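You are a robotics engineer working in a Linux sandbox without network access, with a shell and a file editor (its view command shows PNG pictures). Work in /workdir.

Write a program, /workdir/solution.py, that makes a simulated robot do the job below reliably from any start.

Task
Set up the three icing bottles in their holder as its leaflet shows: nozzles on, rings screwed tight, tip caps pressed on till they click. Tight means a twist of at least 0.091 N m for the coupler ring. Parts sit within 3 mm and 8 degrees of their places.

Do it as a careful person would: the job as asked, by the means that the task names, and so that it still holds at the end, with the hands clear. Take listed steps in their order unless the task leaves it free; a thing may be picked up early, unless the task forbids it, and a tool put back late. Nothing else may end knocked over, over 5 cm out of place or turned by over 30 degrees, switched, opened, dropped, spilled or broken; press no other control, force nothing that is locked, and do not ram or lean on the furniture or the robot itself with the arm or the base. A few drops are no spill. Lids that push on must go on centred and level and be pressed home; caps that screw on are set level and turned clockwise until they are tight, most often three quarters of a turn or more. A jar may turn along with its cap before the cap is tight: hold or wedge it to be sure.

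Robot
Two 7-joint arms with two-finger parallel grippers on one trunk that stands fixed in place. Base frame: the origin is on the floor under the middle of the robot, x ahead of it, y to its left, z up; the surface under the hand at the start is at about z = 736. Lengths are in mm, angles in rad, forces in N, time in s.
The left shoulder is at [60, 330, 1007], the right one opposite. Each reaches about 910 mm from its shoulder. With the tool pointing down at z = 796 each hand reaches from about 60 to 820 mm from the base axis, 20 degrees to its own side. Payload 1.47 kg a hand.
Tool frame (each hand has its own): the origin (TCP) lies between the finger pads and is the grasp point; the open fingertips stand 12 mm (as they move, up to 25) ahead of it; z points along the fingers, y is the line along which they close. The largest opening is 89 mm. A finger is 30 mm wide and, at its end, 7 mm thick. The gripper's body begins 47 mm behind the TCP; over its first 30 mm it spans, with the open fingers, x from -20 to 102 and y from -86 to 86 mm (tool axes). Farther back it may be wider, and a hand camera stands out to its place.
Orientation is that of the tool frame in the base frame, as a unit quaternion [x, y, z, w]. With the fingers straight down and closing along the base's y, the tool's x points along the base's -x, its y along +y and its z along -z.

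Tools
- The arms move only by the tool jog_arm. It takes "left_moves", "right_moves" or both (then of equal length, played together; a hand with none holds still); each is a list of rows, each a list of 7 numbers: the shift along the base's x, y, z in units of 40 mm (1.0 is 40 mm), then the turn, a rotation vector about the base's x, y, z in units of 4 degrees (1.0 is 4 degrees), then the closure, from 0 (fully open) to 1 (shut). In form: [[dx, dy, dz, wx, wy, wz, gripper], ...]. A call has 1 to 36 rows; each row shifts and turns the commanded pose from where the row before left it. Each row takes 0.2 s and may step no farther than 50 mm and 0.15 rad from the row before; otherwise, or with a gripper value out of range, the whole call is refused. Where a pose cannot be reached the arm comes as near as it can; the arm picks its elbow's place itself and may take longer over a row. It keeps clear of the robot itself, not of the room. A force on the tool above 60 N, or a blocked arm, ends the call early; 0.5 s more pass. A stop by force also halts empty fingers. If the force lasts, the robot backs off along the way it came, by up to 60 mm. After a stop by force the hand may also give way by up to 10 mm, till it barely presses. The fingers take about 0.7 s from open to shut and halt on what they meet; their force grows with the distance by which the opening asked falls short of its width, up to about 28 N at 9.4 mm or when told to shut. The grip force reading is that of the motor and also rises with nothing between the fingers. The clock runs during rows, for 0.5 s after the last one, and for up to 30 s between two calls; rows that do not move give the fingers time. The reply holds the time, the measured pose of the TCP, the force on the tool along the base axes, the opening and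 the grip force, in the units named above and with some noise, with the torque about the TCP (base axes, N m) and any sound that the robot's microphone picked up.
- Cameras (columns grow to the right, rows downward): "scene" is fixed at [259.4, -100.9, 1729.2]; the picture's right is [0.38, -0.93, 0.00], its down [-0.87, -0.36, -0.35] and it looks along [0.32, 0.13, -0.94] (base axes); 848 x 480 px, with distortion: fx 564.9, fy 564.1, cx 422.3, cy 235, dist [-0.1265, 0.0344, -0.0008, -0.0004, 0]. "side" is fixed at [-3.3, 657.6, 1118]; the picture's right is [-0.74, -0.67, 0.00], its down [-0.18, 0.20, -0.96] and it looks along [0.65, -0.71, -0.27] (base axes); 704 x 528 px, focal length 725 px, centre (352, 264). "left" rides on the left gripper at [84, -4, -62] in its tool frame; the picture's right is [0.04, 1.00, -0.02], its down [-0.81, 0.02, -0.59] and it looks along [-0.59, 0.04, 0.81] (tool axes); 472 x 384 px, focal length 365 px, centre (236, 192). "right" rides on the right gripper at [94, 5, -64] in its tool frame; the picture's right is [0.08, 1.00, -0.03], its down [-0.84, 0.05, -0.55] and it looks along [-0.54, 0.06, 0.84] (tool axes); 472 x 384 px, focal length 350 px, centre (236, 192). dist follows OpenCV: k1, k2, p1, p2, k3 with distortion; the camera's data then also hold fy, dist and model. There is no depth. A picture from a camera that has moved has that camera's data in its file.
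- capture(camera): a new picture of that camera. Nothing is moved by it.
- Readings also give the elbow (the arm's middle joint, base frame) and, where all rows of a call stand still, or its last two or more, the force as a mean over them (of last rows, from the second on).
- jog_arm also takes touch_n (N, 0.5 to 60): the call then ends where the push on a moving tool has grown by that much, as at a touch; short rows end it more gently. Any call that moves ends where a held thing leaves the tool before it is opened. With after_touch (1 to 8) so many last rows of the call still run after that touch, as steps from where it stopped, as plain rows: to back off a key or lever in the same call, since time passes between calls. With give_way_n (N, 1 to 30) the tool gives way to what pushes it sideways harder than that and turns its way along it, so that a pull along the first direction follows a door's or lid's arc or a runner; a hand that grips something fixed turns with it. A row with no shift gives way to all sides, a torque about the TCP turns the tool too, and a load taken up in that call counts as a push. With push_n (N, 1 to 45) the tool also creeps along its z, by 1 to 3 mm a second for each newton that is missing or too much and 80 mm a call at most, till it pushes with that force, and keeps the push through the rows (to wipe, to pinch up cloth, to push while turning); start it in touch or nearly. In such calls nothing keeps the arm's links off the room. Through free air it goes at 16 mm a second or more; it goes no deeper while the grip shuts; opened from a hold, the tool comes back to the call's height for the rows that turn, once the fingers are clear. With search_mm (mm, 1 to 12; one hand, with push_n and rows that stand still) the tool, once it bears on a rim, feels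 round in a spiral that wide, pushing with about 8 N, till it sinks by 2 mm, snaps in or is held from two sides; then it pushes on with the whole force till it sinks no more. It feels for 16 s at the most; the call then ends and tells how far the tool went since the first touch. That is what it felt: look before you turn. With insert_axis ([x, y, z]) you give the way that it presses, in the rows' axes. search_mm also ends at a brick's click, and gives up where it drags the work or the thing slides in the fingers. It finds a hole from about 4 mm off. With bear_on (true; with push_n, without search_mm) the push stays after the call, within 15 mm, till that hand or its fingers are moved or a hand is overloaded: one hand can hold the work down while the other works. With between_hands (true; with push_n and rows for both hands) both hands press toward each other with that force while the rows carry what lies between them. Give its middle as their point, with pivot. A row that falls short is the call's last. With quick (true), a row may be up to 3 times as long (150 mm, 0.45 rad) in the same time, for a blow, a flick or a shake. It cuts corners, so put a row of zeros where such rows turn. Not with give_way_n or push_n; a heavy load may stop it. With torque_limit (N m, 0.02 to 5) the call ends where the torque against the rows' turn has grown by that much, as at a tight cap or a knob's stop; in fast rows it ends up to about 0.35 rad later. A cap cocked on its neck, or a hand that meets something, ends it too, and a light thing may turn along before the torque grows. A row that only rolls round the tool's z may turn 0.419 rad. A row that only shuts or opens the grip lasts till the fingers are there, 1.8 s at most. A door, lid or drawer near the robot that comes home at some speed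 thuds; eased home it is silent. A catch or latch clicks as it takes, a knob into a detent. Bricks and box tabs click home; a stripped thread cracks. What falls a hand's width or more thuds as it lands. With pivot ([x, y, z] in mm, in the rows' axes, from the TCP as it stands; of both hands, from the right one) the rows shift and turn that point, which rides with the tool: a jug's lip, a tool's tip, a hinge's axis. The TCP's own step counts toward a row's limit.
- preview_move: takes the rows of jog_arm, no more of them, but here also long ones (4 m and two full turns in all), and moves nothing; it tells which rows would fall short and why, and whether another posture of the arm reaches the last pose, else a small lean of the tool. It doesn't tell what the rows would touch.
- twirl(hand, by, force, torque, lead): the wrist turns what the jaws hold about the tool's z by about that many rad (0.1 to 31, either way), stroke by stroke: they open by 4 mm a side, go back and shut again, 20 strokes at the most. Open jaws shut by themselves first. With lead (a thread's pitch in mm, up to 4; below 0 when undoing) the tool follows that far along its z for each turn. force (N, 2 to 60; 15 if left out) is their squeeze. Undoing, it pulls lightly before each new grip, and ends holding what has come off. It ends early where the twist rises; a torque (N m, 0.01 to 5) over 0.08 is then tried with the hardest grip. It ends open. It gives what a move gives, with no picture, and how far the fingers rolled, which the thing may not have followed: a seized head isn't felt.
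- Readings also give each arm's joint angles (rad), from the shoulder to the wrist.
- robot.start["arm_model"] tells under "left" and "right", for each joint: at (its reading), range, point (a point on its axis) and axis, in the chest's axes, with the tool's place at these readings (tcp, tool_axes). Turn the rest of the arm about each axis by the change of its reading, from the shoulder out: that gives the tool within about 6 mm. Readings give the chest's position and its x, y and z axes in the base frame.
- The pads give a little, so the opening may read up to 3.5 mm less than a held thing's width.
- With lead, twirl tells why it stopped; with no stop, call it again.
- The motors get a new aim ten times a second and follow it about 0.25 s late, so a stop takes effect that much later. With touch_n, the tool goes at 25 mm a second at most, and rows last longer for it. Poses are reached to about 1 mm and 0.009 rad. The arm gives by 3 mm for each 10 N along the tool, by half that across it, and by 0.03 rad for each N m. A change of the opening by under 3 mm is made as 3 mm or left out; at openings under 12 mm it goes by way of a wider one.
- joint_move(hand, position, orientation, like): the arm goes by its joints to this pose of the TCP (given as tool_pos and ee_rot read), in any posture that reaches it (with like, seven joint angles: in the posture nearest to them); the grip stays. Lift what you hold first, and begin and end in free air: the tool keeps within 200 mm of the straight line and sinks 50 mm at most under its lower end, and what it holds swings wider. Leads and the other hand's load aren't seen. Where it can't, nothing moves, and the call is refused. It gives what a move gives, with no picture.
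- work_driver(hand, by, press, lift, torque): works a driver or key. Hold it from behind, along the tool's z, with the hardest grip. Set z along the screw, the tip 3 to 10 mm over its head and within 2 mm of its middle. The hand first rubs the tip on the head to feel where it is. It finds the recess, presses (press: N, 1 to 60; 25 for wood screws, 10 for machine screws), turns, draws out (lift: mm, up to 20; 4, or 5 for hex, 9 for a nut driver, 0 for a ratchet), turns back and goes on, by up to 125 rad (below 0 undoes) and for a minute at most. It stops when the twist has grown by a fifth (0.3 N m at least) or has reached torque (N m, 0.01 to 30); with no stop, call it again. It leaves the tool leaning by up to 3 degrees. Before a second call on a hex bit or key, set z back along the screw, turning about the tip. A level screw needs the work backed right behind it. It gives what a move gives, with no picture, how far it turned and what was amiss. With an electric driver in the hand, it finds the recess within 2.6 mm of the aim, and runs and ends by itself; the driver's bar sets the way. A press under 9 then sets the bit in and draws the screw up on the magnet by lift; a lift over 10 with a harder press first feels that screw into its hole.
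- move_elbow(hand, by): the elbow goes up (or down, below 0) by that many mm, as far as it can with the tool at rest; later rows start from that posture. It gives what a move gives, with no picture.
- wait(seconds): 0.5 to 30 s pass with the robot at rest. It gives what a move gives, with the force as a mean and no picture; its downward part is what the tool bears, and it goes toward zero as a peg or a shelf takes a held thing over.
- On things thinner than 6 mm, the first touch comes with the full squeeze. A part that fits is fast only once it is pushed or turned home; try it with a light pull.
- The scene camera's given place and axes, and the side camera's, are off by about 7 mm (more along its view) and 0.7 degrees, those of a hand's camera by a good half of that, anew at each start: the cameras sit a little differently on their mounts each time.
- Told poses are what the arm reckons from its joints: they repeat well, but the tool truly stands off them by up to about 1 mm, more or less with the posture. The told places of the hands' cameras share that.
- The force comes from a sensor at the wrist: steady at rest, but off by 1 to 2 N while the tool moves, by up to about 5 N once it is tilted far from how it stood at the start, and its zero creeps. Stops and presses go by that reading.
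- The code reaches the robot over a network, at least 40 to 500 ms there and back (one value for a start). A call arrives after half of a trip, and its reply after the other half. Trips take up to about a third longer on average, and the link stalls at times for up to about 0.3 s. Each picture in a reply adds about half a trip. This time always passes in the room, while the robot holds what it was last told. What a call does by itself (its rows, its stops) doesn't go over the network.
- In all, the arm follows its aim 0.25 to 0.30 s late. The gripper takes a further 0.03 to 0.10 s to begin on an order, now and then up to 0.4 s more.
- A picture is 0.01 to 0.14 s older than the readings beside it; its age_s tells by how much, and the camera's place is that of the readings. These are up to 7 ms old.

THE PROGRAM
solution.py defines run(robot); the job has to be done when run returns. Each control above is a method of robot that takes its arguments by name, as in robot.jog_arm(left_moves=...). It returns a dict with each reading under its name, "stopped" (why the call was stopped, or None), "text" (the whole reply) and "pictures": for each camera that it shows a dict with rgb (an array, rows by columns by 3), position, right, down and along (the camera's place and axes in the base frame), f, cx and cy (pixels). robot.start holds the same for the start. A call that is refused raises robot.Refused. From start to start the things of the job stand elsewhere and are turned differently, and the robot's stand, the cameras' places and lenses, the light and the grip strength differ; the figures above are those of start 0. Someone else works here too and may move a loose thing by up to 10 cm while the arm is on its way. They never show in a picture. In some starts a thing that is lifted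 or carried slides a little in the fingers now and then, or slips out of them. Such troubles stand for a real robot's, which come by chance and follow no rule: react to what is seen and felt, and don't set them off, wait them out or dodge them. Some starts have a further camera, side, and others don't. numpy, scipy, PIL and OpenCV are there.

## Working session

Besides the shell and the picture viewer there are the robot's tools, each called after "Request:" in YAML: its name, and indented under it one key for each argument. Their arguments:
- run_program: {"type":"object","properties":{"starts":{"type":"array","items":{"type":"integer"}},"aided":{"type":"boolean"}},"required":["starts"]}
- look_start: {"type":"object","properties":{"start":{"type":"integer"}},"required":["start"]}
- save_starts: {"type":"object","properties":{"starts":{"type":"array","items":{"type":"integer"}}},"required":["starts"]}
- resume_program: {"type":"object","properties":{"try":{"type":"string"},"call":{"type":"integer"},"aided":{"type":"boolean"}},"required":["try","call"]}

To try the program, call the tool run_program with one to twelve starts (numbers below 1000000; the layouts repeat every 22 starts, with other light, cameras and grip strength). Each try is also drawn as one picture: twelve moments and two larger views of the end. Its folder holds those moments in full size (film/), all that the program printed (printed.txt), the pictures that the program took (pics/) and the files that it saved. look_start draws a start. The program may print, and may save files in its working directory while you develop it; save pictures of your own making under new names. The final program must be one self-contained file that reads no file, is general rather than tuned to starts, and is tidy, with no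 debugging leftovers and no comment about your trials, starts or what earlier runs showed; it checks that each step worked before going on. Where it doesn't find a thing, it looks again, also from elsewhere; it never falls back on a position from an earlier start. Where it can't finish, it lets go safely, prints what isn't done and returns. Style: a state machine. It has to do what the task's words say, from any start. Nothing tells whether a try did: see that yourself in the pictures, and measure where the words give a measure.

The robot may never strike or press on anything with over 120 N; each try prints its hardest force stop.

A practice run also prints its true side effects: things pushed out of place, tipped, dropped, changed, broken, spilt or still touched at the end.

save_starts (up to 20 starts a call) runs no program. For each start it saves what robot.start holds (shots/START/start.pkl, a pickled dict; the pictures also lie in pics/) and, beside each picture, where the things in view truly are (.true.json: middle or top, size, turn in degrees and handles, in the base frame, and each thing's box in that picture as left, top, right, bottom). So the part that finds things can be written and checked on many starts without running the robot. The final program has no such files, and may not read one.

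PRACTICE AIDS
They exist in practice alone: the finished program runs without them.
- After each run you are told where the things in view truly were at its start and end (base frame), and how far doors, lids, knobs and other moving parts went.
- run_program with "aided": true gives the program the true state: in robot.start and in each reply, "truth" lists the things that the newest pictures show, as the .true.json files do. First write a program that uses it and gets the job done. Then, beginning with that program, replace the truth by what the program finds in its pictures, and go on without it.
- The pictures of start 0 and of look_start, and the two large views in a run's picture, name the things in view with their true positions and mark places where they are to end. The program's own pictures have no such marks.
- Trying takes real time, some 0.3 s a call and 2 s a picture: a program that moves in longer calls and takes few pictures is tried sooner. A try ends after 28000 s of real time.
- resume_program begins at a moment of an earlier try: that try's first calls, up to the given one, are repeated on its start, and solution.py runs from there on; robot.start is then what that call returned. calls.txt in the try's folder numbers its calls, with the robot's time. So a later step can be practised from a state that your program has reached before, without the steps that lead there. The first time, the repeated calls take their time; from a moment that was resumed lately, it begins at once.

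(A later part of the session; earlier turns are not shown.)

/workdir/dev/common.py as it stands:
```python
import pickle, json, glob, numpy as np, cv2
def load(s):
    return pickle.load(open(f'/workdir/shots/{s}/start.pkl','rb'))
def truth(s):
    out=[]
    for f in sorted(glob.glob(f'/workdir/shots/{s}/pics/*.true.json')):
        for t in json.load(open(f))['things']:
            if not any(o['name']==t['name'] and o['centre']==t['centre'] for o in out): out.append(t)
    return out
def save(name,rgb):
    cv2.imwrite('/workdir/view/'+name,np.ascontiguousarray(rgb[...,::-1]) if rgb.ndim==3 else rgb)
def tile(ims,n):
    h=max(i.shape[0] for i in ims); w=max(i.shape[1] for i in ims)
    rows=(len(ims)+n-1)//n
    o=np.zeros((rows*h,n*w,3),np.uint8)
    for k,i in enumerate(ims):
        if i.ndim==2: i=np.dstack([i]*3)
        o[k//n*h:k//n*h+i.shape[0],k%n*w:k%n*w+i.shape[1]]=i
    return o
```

View /workdir/view/a.png

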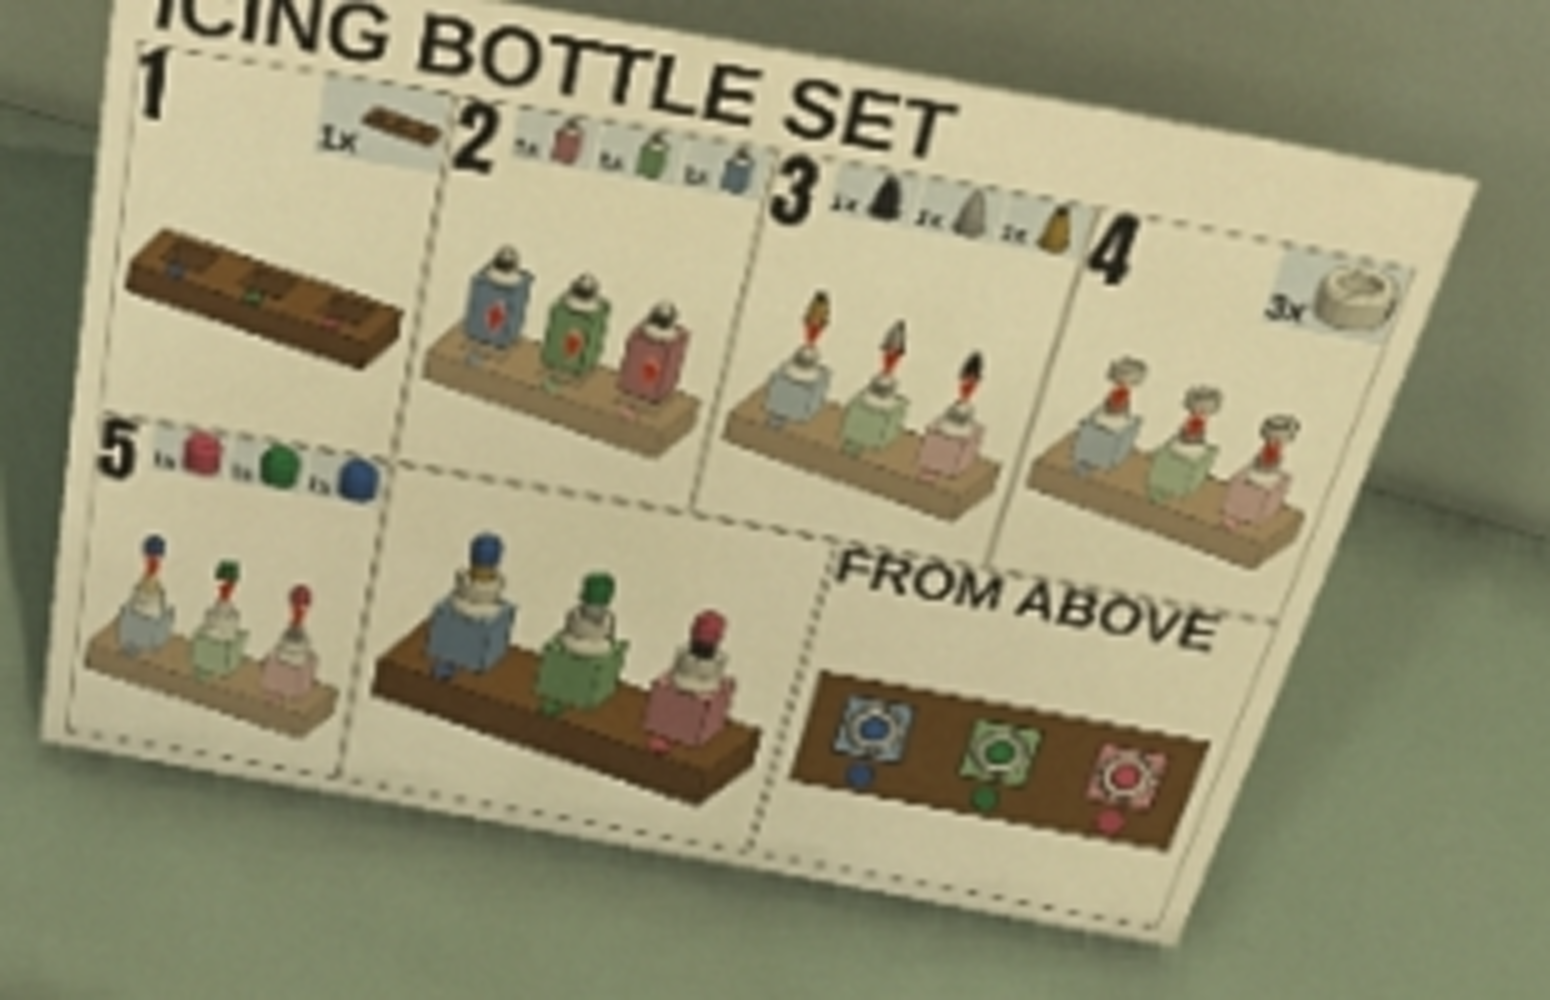

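View /workdir/view/b.png

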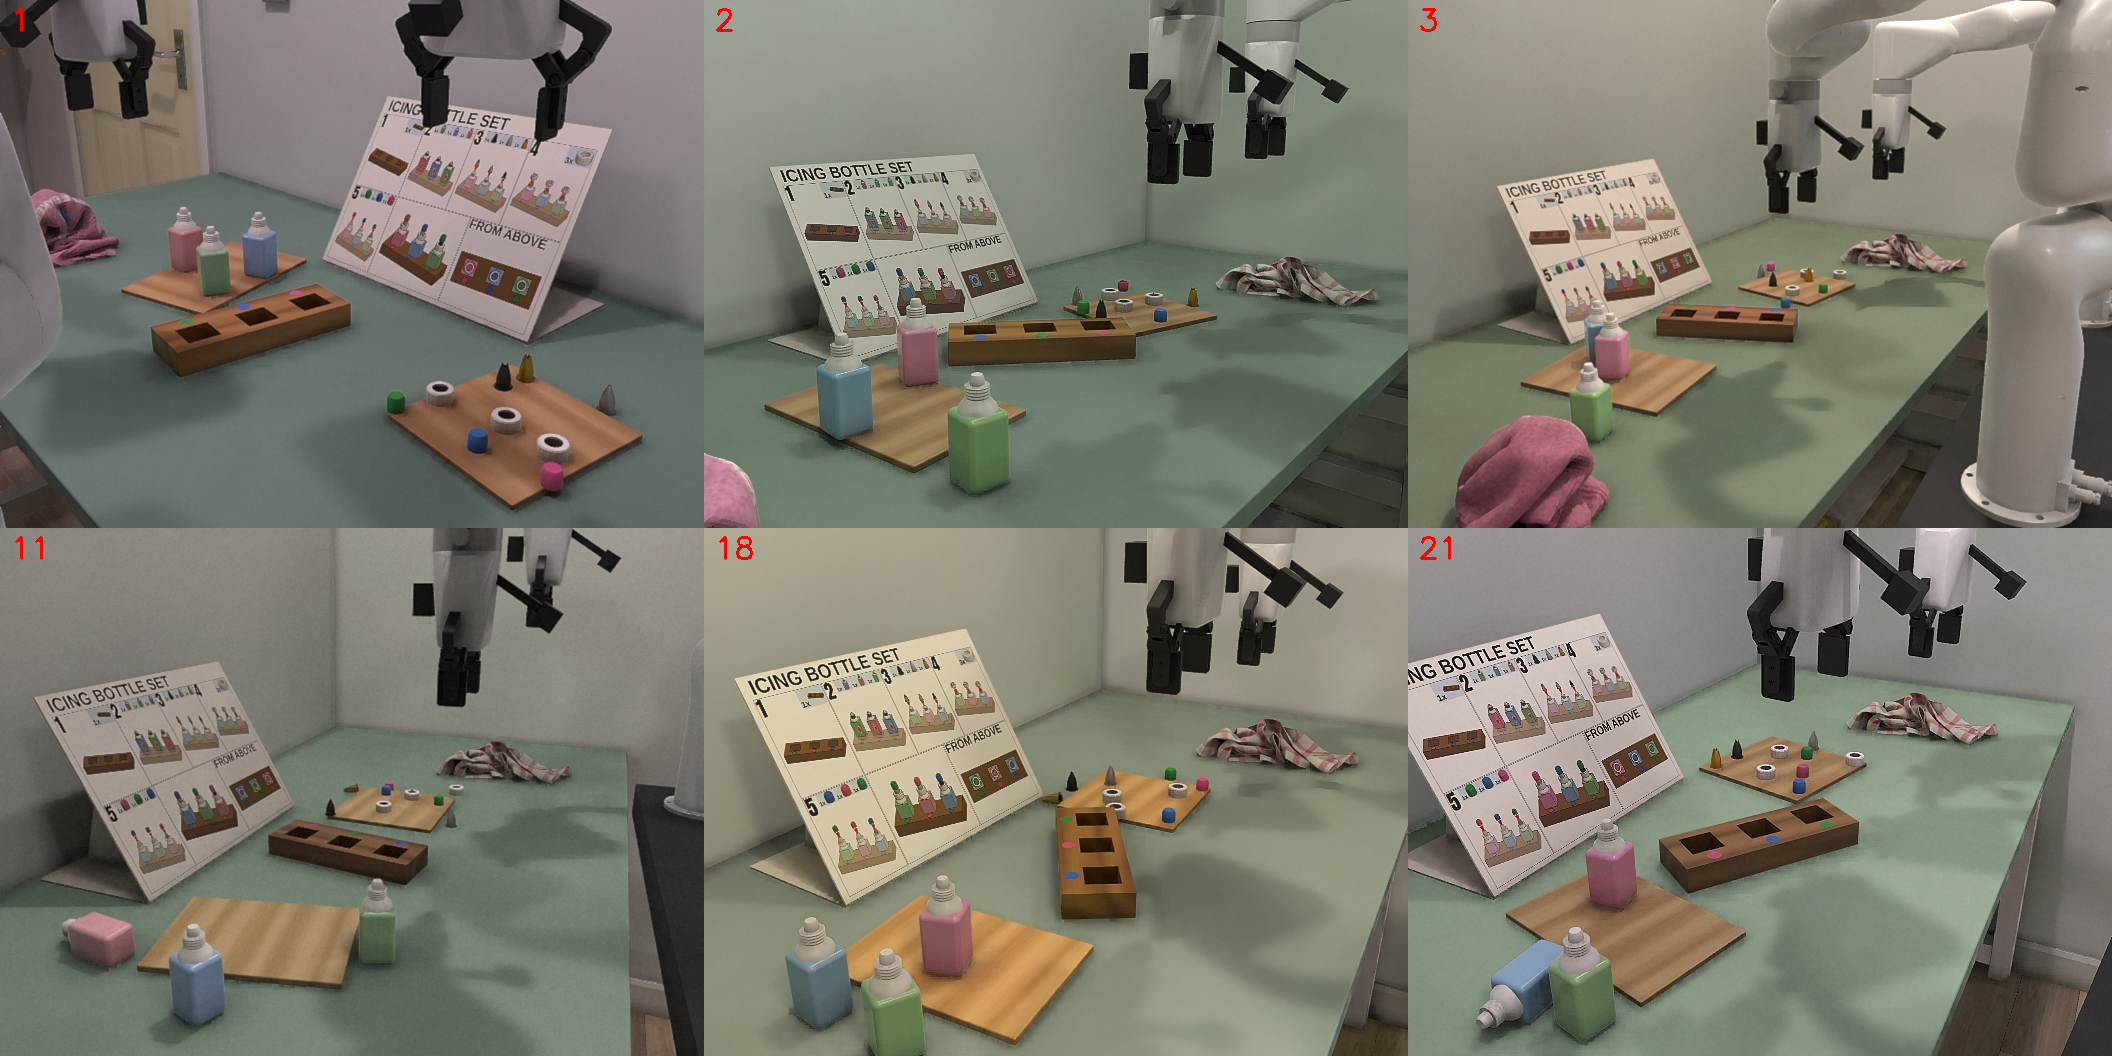

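```bash
cd /workdir/dev; cat > leaf0.py <<'E'
from common import *
# template from start 1's scene picture (corners by eye)
im=load(1)['pictures']['scene']['rgb']
src=np.float32([[963-848,192],[1147-848,24],[1225-848,148],[1084-848,299]])
W,H=840,600
Hm=cv2.getPerspectiveTransform(src,np.float32([[0,0],[W,0],[W,H],[0,H]]))
T=cv2.warpPerspective(im,Hm,(W,H),flags=cv2.INTER_CUBIC)
sift=cv2.SIFT_create(contrastThreshold=0.02)
Tg=cv2.cvtColor(T,cv2.COLOR_RGB2GRAY)
kt,dt=sift.detectAndCompute(Tg,None)
ims=[]
for s in range(40):
    best=None
    for cam in ['scene','side']:
        im=cv2.resize(load(s)['pictures'][cam]['rgb'],None,fx=2,fy=2,interpolation=cv2.INTER_CUBIC)
        k,d=sift.detectAndCompute(cv2.cvtColor(im,cv2.COLOR_RGB2GRAY),None)
        m=[a for a,b in cv2.BFMatcher().knnMatch(dt,d,2) if a.distance<0.8*b.distance]
        if len(m)<8: continue
        Hh,inl=cv2.findHomography(np.float32([k[a.trainIdx].pt for a in m]),np.float32([kt[a.queryIdx].pt for a in m]),cv2.RANSAC,4)
        if Hh is None: continue
        R=cv2.warpPerspective(im,Hh,(W,H),flags=cv2.INTER_CUBIC)
        sc=inl.sum()*(R[120:300,420:620].min(2)>0).mean()**8
        if best is None or sc>best[0]: best=(sc,R)
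    R=best[1]
    c=np.hstack([R[135:300,425:620],R[385:550,20:210]]).copy(); cv2.putText(c,str(s),(3,20),0,.7,(255,0,0),2)
    ims.append(c)
save('a.png',tile(ims[:28],4))
E
python3 leaf0.py
```

```text
(no output)
```

View /workdir/view/a.png

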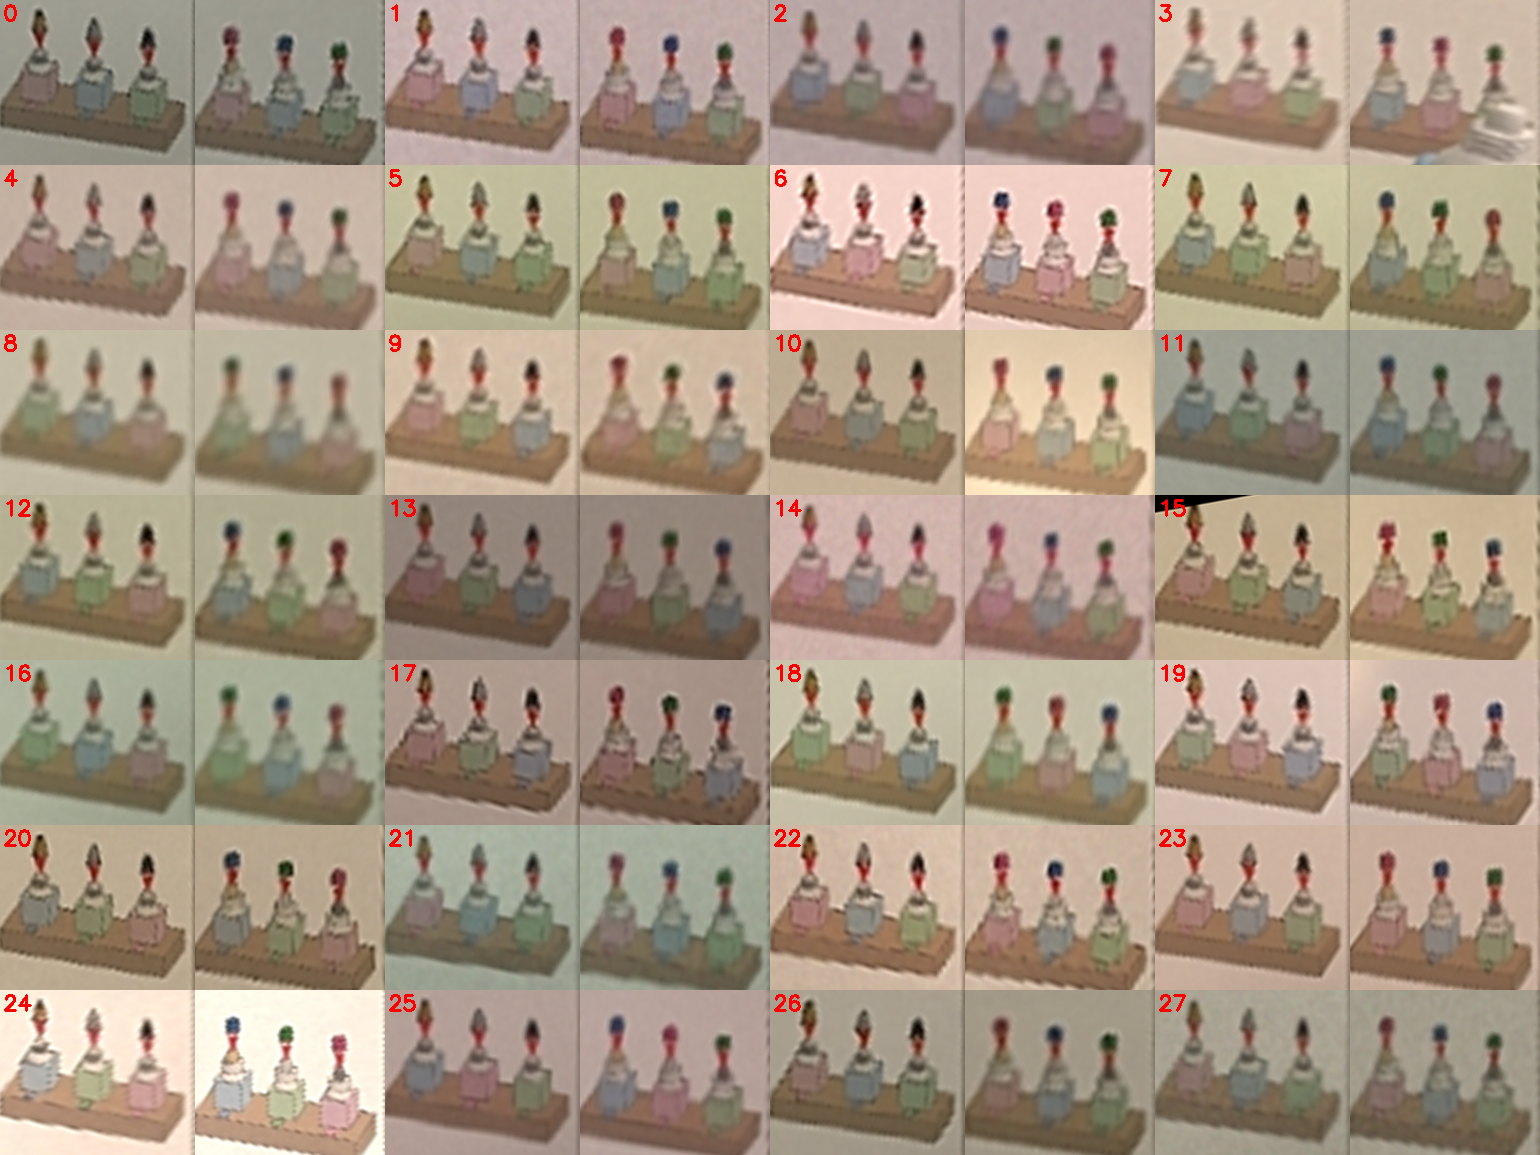

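```bash
cd /workdir/dev; cat > xlib.py <<'E'
import numpy as np, cv2, pickle, time
from scipy.spatial.transform import Rotation as Rot
np.set_printoptions(precision=2, suppress=True, linewidth=200)
UP=np.array([0,0,1.])
def frame(az,tilt):
    az,tilt=np.radians([az,tilt]); u=np.array([np.cos(az),np.sin(az),0])
    x=np.cos(tilt)*u+np.sin(tilt)*UP; z=np.sin(tilt)*u-np.cos(tilt)*UP
    return np.column_stack([x,np.cross(z,x),z])
class X:
    def __init__(s,robot):
        s.r=robot; s.last=robot.start; s.grip={h:0. if robot.start[h+'_grasp_force']<5 else 1. for h in('left','right')}; s.truth={}; s.note(robot.start); s.n=0; s.shots=[]
    def note(s,rep):
        s.last=rep
        for t in rep.get('truth',[]) if isinstance(rep.get('truth',[]),list) else rep['truth']['things']:
            s.truth.setdefault(t['name'],[]); s.truth[t['name']]=[o for o in s.truth[t['name']] if t['name']=='coupler ring' and np.linalg.norm(np.subtract(o['centre'],t['centre']))>5]+[t]
        return rep
    def pos(s,h): return np.array(s.last[h+'_tool_pos'])
    def rot(s,h): return Rot.from_quat(s.last[h+'_ee_rot']).as_matrix()
    def show(s,h,tag=''):
        l=s.last
        extra=[x for x in l['text'].split('\n') if not x.startswith(('left_','right_','chest','time_s'))]
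        print(f"{tag:10s} t={l['time_s']:.1f} p={s.pos(h)} F={l[h+'_contact_force']} M={l[h+'_moment']} open={l[h+'_opening']} g={l[h+'_grasp_force']} q={np.array(l[h+'_joint angles'])} stop={l['stopped']} {extra} pics={list(l.get('pictures',{}))}")
    def rows(s,h,p,R=None,step=40,turn=0.14,g=None):
        dp=np.array(p,float)-s.pos(h); dr=np.zeros(3) if R is None else Rot.from_matrix(R@s.rot(h).T).as_rotvec()
        n=max(1,int(np.ceil(max(np.linalg.norm(dp)/step,np.linalg.norm(dr)/turn))))
        if g is not None: s.grip[h]=g
        return [[*map(float,dp/n/40),*map(float,np.degrees(dr)/n/4),s.grip[h]]]*n
    def jog(s,h,rows,**k):
        for i in range(0,len(rows),36):
            s.note(s.r.jog_arm(**{h+'_moves':rows[i:i+36]},**k))
        return s.last
    def go(s,h,p,R=None,step=40,g=None,still=0,**k):
        rows=s.rows(h,p,R,step,g=g)
        return s.jog(h,rows+[[0,0,0,0,0,0,s.grip[h]]]*still,**k)
    def setgrip(s,h,g):
        s.grip[h]=g; return s.jog(h,[[0,0,0,0,0,0,g]])
    def opening(s,h,w): return s.setgrip(h,float(np.clip(1-w/89,0,1)))
    def jm(s,h,p,R,like=None):
        k={} if like is None else {'like':list(map(float,like))}
        return s.note(s.r.joint_move(hand=h,position=list(map(float,p)),orientation=list(map(float,Rot.from_matrix(R).as_quat())),**k))
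    def cap(s,c):
        rep=s.note(s.r.capture(camera=c)); s.shots.append((c,rep)); return rep['pictures'][c]
    def dump(s): pickle.dump(s.shots,open('shots.pkl','wb'))
    def mount(s,h):
        st=s.r.start; p=st['pictures'][h] if h in st.get('pictures',{}) else None
        if p is None: p=s.cap(h); st=s.last
        R=Rot.from_quat(st[h+'_ee_rot']).as_matrix()
        return R.T@(p['position']-st[h+'_tool_pos']),R.T@p['along']
    def viewpose(s,h,target,R,dist):
        c,a=s.mount(h); return np.array(target)-R@(c+a*dist)
E
cat > e1.py <<'E'
def run(robot):
    x=X(robot); print(type(robot.start['truth']), list(robot.start))
    t0=time.time()
    h='right'
    x.go('left',[330,380,1079]); x.show('left','park'); print(x.last['text'], list(x.last))
    x.jm(h,[480,-300,980],frame(0,0),like=[0,0,0,1.5,0,1.4,0]); x.show(h,'jm'); print(time.time()-t0)
    T=lambda n:np.array(x.truth[n][0]['centre'])
    for name,az,tilt,d in [('nozzle board',0,30,330),('leaf nozzle',20,30,190),('leaf nozzle',20,0,160),('leaf nozzle',90,-15,160),('leaf nozzle',160,-25,190),('pink tip cap',160,-25,170),('pink tip cap',90,0,140),('pink tip cap',0,30,150),('bottle holder',30,30,280)]:
        R=frame(az,tilt); p=x.viewpose(h,T(name),R,d); x.go(h,p,R,still=1); x.show(h,name); print('   err',x.pos(h)-p,np.degrees(Rot.from_matrix(x.rot(h)@R.T).as_rotvec()),time.time()-t0); x.cap(h); print('   err',x.pos(h)-p,time.time()-t0)
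    x.go(h,[400,-350,1000],frame(0,0))
    h='left'
    x.jm(h,[450,330,1000],frame(0,0),like=[0,0,0,1.5,0,1.4,0]); x.show(h,'jm')
    for name,az,tilt,d in [('pink icing bottle',-10,30,260),('pink icing bottle',-10,0,210),('pink icing bottle',-100,-30,240),('pink icing bottle',-160,-40,260)]:
        R=frame(az,tilt); p=x.viewpose(h,T(name)+[0,0,20],R,d); x.go(h,p,R,still=1); x.show(h,name); print('   err',x.pos(h)-p); x.cap(h)
    x.go(h,[600,100,950],frame(-180,-20)); x.show(h); x.cap(h)
    print(robot.preview_move(left_moves=[[10,0,0,0,0,0,0]])['text'])
    for w in (60,40,20,0):
        x.opening(h,w); x.show(h,'w%d'%w); x.cap(h)
    x.cap('side')
    x.dump(); print(time.time()-t0)
E
cat xlib.py e1.py > ../solution.py
```

```text
(no output)
```

Request:
run_program:
  starts: [0]
  aided: true

```text
start 0: the program crashed; ended at 8 s after 4 calls; force stops 0; side effects: none; picture: runs/003_start0/film.png
truly, at the start (base frame, mm): bottle holder middle [547.0, -21.0, 753.0], turned -142.0 degrees; pink icing bottle middle [531.0, 194.0, 796.0], turned 135.0 degrees; star nozzle middle [689.0, -184.0, 761.0], turned -117.0 degrees; blue icing bottle middle [712.0, 188.0, 796.0], turned -172.0 degrees; writing nozzle middle [707.0, -290.0, 761.0], turned 79.0 degrees; green icing bottle middle [565.0, 377.0, 788.0], turned -110.0 degrees; leaf nozzle middle [654.0, -229.0, 761.0], turned 161.0 degrees; coupler ring middle [618.0, -188.0, 752.0], turned -77.0 degrees; pink tip cap middle [541.0, -308.0, 754.0], turned 12.0 degrees; coupler ring middle [554.0, -171.0, 752.0], turned -177.0 degrees; blue tip cap middle [530.0, -276.0, 754.0], turned -91.0 degrees; coupler ring middle [632.0, -312.0, 752.0], turned -106.0 degrees; green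 tip cap middle [553.0, -345.0, 754.0], turned -124.0 degrees; nozzle board middle [607.0, -235.0, 740.0], turned -76.0 degrees; tea towel middle [479.0, -566.0, 756.0], its own corners [[614.0, -557.0, 737.0], [544.0, -506.0, 737.0], [348.0, -615.0, 737.0], [447.0, -580.0, 764.0]], 21% lying open; bottle board middle [613.0, 250.0, 740.0], turned -81.0 degrees
truly, at the end (base frame, mm): bottle holder middle [547.0, -21.0, 753.0], turned -142.0 degrees; pink icing bottle middle [531.0, 194.0, 796.0], turned 135.0 degrees; star nozzle middle [689.0, -184.0, 761.0], turned -117.0 degrees; blue icing bottle middle [712.0, 188.0, 796.0], turned -172.0 degrees; writing nozzle middle [707.0, -290.0, 761.0], turned 79.0 degrees; green icing bottle middle [565.0, 377.0, 788.0], turned -110.0 degrees; leaf nozzle middle [654.0, -229.0, 761.0], turned 161.0 degrees; coupler ring middle [618.0, -188.0, 752.0], turned -77.0 degrees; pink tip cap middle [541.0, -308.0, 754.0], turned 12.0 degrees; coupler ring middle [554.0, -171.0, 752.0], turned -177.0 degrees; blue tip cap middle [530.0, -276.0, 754.0], turned -91.0 degrees; coupler ring middle [632.0, -312.0, 752.0], turned -106.0 degrees; green tip cap middle [553.0, -345.0, 754.0], turned -124.0 degrees; nozzle board middle [607.0, -235.0, 740.0], turned -76.0 degrees; bottle leaflet middle [875.0, -100.0, 869.0], turned -96.0 degrees; pink t-shirt middle [483.0, 606.0, 768.0], its own corners (two of the hem, then the upper outer ends) [[562.0, 609.0, 738.0], [490.0, 602.0, 737.0], [435.0, 705.0, 737.0], [536.0, 528.0, 737.0]], the middle of its top edge [399.0, 630.0, 741.0], 20% lying open
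 [0.1, -0.7, -0.1]
left_moment: [0.09, 0.01, 0.0]
left_opening: 88.8
left_grasp_force: 0.0
left_joint angles: [0.599, -0.836, -0.485, 2.302, -0.351, 1.611, -2.899]
left_elbow: [-79.7, 455.0, 1238.1]
right_tool_pos: [506.0, -308.7, 994.1]
right_ee_rot: [0.001, 1.0, 0.001, 0.0]
right_contact_force: [-0.2, 0.1, 0.0]
right_moment: [-0.01, -0.04, 0.0]
right_opening: 88.8
right_grasp_force: 0.1
right_joint angles: [1.642, -0.661, -1.295, 2.023, -0.646, 1.375, -2.58]
right_elbow: [121.9, -495.0, 1247.0]
left joints allow a turn about the tool's z of: [1.396, -6.283]
chest position: [0.0, -0.0, 1007.0]
chest axes: [[1.0, 0.0, -0.0001], [0.0, 1.0, 0.0001], [0.0001, -0.0001, 1.0]] ['stopped', 'text', 'time_s', 'left_tool_pos', 'left_ee_rot', 'left_contact_force', 'left_moment', 'left_opening', 'left_grasp_force', 'left_joint angles', 'left_elbow', 'right_tool_pos', 'right_ee_rot', 'right_contact_force', 'right_moment', 'right_opening', 'right_grasp_force', 'right_joint angles', 'right_elbow', "left joints allow a turn about the tool's z of", 'chest position', 'chest axes', 'truth', 'pictures']
jm         t=6.1 p=[ 480.  -300.1  979.7] F=[0.0, 0.2, 0.2] M=[-0.03, -0.01, 0.0] open=88.8 g=0.0 q=[ 0.04 -0.17  0.03  2.19  0.01  1.12  0.07] stop=None [] pics=[]
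4.196068048477173
nozzle board t=7.8 p=[ 575.  -208.1  968.2] F=[0.2, 0.3, 1.4] M=[-0.05, 0.14, -0.02] open=88.8 g=0.1 q=[ 0.06 -0.08  0.19  2.33 -0.27  0.4   0.47] stop=None ["right joints allow a turn about the tool's z of: [2.618, -3.491]"] pics=[]
   err [0.34 0.44 0.25] [0.19 0.45 0.17] 5.67607569694519
Traceback (most recent call last):
  File "solution.py", line 59, in run
    R=frame(az,tilt); p=x.viewpose(h,T(name),R,d); x.go(h,p,R,still=1); x.show(h,name); print('   err',x.pos(h)-p,np.degrees(Rot.from_matrix(x.rot(h)@R.T).as_rotvec()),time.time()-t0); x.cap(h); print('   err',x.pos(h)-p,time.time()-t0)
                                                                                                                                                                                                                  ~~~~~^^^
  File "solution.py", line 17, in pos
    def pos(s,h): return np.array(s.last[h+'_tool_pos'])
                                  ~~~~~~^^^^^^^^^^^^^^^
KeyError: 'right_tool_pos'
```

```bash
cd /workdir/dev; sed -i 's/^        s.last=rep$/        if "left_tool_pos" in rep: s.last=rep/' xlib.py; sed -i 's/s.shots.append((c,rep))/s.shots.append((c,rep,{k:v for k,v in s.last.items() if k!="pictures"}))/' xlib.py; sed -i "s/; print(x.last\['text'\], list(x.last))//; s/ x.cap(h); print('   err',x.pos(h)-p,time.time()-t0)/ x.cap(h)/" e1.py; cat xlib.py e1.py > ../solution.py; ls ../runs/003_start0/*; cat ../runs/003_start0/calls.txt | cut -c1-200
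```

```text
../runs/003_start0/calls.txt
../runs/003_start0/film.png
../runs/003_start0/printed.txt
../runs/003_start0/solution.py

../runs/003_start0/film:
00_0s.png
01_0s.png
02_0s.png
03_6s.png
04_6s.png
05_6s.png
06_6s.png
07_6s.png
08_6s.png
09_8s.png
10_8s.png
11_8s.png

../runs/003_start0/pics:
000_left.json
000_left.png
000_right.json
000_right.png
000_scene.json
000_scene.png
000_side.json
000_side.png
005_right.json
005_right.png
1 2.3 s jog_arm
2 6.1 s joint_move
3 7.8 s jog_arm
4 8.0 s capture
```

Request:
run_program:
  starts: [0]
  aided: true

```text
start 0: the program ran to its end; ended at 56 s after 42 calls; force stops 0; side effects: none; picture: runs/004_start0/film.png
truly, at the start (base frame, mm): bottle holder middle [547.0, -21.0, 753.0], turned -142.0 degrees; pink icing bottle middle [531.0, 194.0, 796.0], turned 135.0 degrees; star nozzle middle [689.0, -184.0, 761.0], turned -117.0 degrees; blue icing bottle middle [712.0, 188.0, 796.0], turned -172.0 degrees; writing nozzle middle [707.0, -290.0, 761.0], turned 79.0 degrees; green icing bottle middle [565.0, 377.0, 788.0], turned -110.0 degrees; leaf nozzle middle [654.0, -229.0, 761.0], turned 161.0 degrees; coupler ring middle [618.0, -188.0, 752.0], turned -77.0 degrees; pink tip cap middle [541.0, -308.0, 754.0], turned 12.0 degrees; coupler ring middle [554.0, -171.0, 752.0], turned -177.0 degrees; blue tip cap middle [530.0, -276.0, 754.0], turned -91.0 degrees; coupler ring middle [632.0, -312.0, 752.0], turned -106.0 degrees; green tip cap middle [553.0, -345.0, 754.0], turned -124.0 degrees; nozzle board middle [607.0, -235.0, 740.0], turned -76.0 degrees; tea towel middle [479.0, -566.0, 756.0], its own corners [[614.0, -557.0, 737.0], [544.0, -506.0, 737.0], [348.0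, -615.0, 737.0], [447.0, -580.0, 764.0]], 21% lying open; bottle board middle [613.0, 250.0, 740.0], turned -81.0 degrees
truly, at the end (base frame, mm): bottle holder middle [547.0, -21.0, 753.0], turned -142.0 degrees; pink icing bottle middle [531.0, 194.0, 796.0], turned 135.0 degrees; star nozzle middle [689.0, -184.0, 761.0], turned -117.0 degrees; blue icing bottle middle [712.0, 188.0, 796.0], turned -172.0 degrees; writing nozzle middle [707.0, -290.0, 761.0], turned 79.0 degrees; green icing bottle middle [565.0, 377.0, 788.0], turned -110.0 degrees; leaf nozzle middle [654.0, -229.0, 761.0], turned 161.0 degrees; coupler ring middle [618.0, -188.0, 752.0], turned -77.0 degrees; pink tip cap middle [541.0, -308.0, 754.0], turned 12.0 degrees; coupler ring middle [554.0, -171.0, 752.0], turned -177.0 degrees; blue tip cap middle [530.0, -276.0, 754.0], turned -91.0 degrees; coupler ring middle [632.0, -312.0, 752.0], turned -106.0 degrees; green tip cap middle [553.0, -345.0, 754.0], turned -124.0 degrees; bottle board middle [613.0, 250.0, 740.0], turned -81.0 degrees; tea towel middle [479.0, -566.0, 756.0], its own corners [[614.0, -557.0, 737.0], [544.0, -506.0, 737.0], [348.0, -615.0, 737.0], [447.0, -580.0, 764.0]], 21% lying open; nozzle board middle [607.0, -235.0, 740.0], turned -76.0 degrees
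  329.9 999.4] F=[-0.1, -0.4, 0.3] M=[0.06, -0.02, 0.01] open=88.8 g=0.1 q=[ 0.03 -0.29 -0.02  2.24 -0.01  1.18  0.01] stop=None [] pics=[]
pink icing bottle t=38.6 p=[517.5 202.8 979.2] F=[-0.4, -0.6, 0.1] M=[0.11, -0.04, 0.01] open=88.8 g=0.0 q=[ 0.13 -0.29  0.15  2.51 -0.02  0.4   0.13] stop=None ["left joints allow a turn about the tool's z of: [4.014, -3.665]"] pics=[]
   err [0.09 0.11 0.64]
pink icing bottle t=40.6 p=[569.6 191.2 923.6] F=[-0.3, -0.1, 0.1] M=[0.01, -0.05, 0.0] open=88.8 g=0.1 q=[ 0.12  0.23  0.16  1.88 -0.04  1.03  0.13] stop=None ["left joints allow a turn about the tool's z of: [3.316, -2.967]"] pics=[]
   err [-0.5  -0.07 -0.24]
pink icing bottle t=44.2 p=[517.2  79.3 902.2] F=[-0.2, -0.4, -0.2] M=[0.05, -0.07, -0.02] open=88.8 g=0.1 q=[ 0.4   0.45  0.36  1.68 -0.6   1.4  -0.78] stop=None ["left joints allow a turn about the tool's z of: [2.443, -4.014]"] pics=[]
   err [ 0.91 -0.45  0.13]
pink icing bottle t=47.0 p=[393.5 138.  885.2] F=[-0.1, -0.7, -0.2] M=[0.1, -0.04, 0.0] open=88.8 g=0.0 q=[ 0.36 -0.31  0.38  2.73 -1.    0.59 -1.23] stop=None ["left joints allow a turn about the tool's z of: [1.92, -5.585]"] pics=[]
   err [-0.86  0.32 -0.4 ]
           t=49.2 p=[599.9  99.2 950.5] F=[0.3, -1.1, 0.2] M=[0.16, 0.03, 0.02] open=88.8 g=0.1 q=[ 0.29  0.2   0.16  1.95 -0.28  0.7  -2.51] stop=None ["left joints allow a turn about the tool's z of: [0.524, -5.76]"] pics=[]
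left hand would fall short: row 1 (row 1: the arm is stretched; short by 191.0 mm and 0.0 rad; no clear posture reaches the last pose from here)
w60        t=50.9 p=[600.2  99.9 950.2] F=[-0.3, -0.5, -0.2] M=[0.09, -0.05, 0.0] open=59.9 g=0.1 q=[ 0.29  0.2   0.16  1.95 -0.28  0.69 -2.51] stop=None ["left joints allow a turn about the tool's z of: [0.524, -5.76]"] pics=[]
w40        t=52.3 p=[600.2  99.9 950.2] F=[-0.3, -0.6, -0.1] M=[0.09, -0.06, 0.01] open=40.0 g=0.0 q=[ 0.29  0.2   0.16  1.95 -0.28  0.69 -2.51] stop=None ["left joints allow a turn about the tool's z of: [0.524, -5.76]"] pics=[]
w20        t=53.7 p=[600.2  99.8 950.2] F=[-0.2, -0.5, -0.2] M=[0.08, -0.05, 0.0] open=19.9 g=0.0 q=[ 0.29  0.2   0.16  1.95 -0.28  0.69 -2.51] stop=None ["left joints allow a turn about the tool's z of: [0.524, -5.76]"] pics=[]
w0         t=55.1 p=[600.2  99.8 950.2] F=[-0.3, -0.6, -0.1] M=[0.09, -0.05, 0.01] open=0.0 g=22.7 q=[ 0.29  0.2   0.16  1.95 -0.28  0.69 -2.51] stop=None ["left joints allow a turn about the tool's z of: [0.524, -5.76]"] pics=[]
45.65772223472595
```

```bash
cd /workdir/dev; grep err ../runs/004_start0/printed.txt | head -9; python3 -c "
from common import *
S=pickle.load(open('../runs/004_start0/shots.pkl','rb'))
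print(list(S[0][1]),S[0][1]['text'])
ims=[cv2.resize(r['pictures'][c]['rgb'][::-1,::-1],None,fx=1.3,fy=1.3,interpolation=cv2.INTER_CUBIC) for c,r,l in S[:-1]]
save('a.png',tile(ims[:9],3)); save('b.png',tile(ims[9:18],3))
"
```

```text
   err [0.34 0.44 0.25] [0.19 0.45 0.17] 5.662571668624878
   err [ 0.29 -0.49  0.39] [ 0.19 -0.1  -0.16] 7.406899690628052
   err [-0.47  0.26 -0.45] [-0.21 -0.15 -0.08] 9.112576007843018
   err [-0.13  0.13  1.02] [-0.03 -0.04  0.33] 11.605278968811035
   err [ 0.09  0.53 -0.35] [-0.25 -0.06 -0.23] 13.890519857406616
   err [ 0.25  0.32 -0.47] [ 0.19 -0.   -0.  ] 15.857686996459961
   err [ 0.69 -0.75 -0.21] [ 0.16 -0.    0.32] 18.362895250320435
   err [ 0.08 -1.33  0.35] [ 0.09  0.2  -0.33] 21.1930148601532
   err [-0.42  1.32 -1.31] [0.   0.08 0.39] 23.711724042892456
['stopped', 'text', 'taken', 'truth', 'pictures'] taken
```

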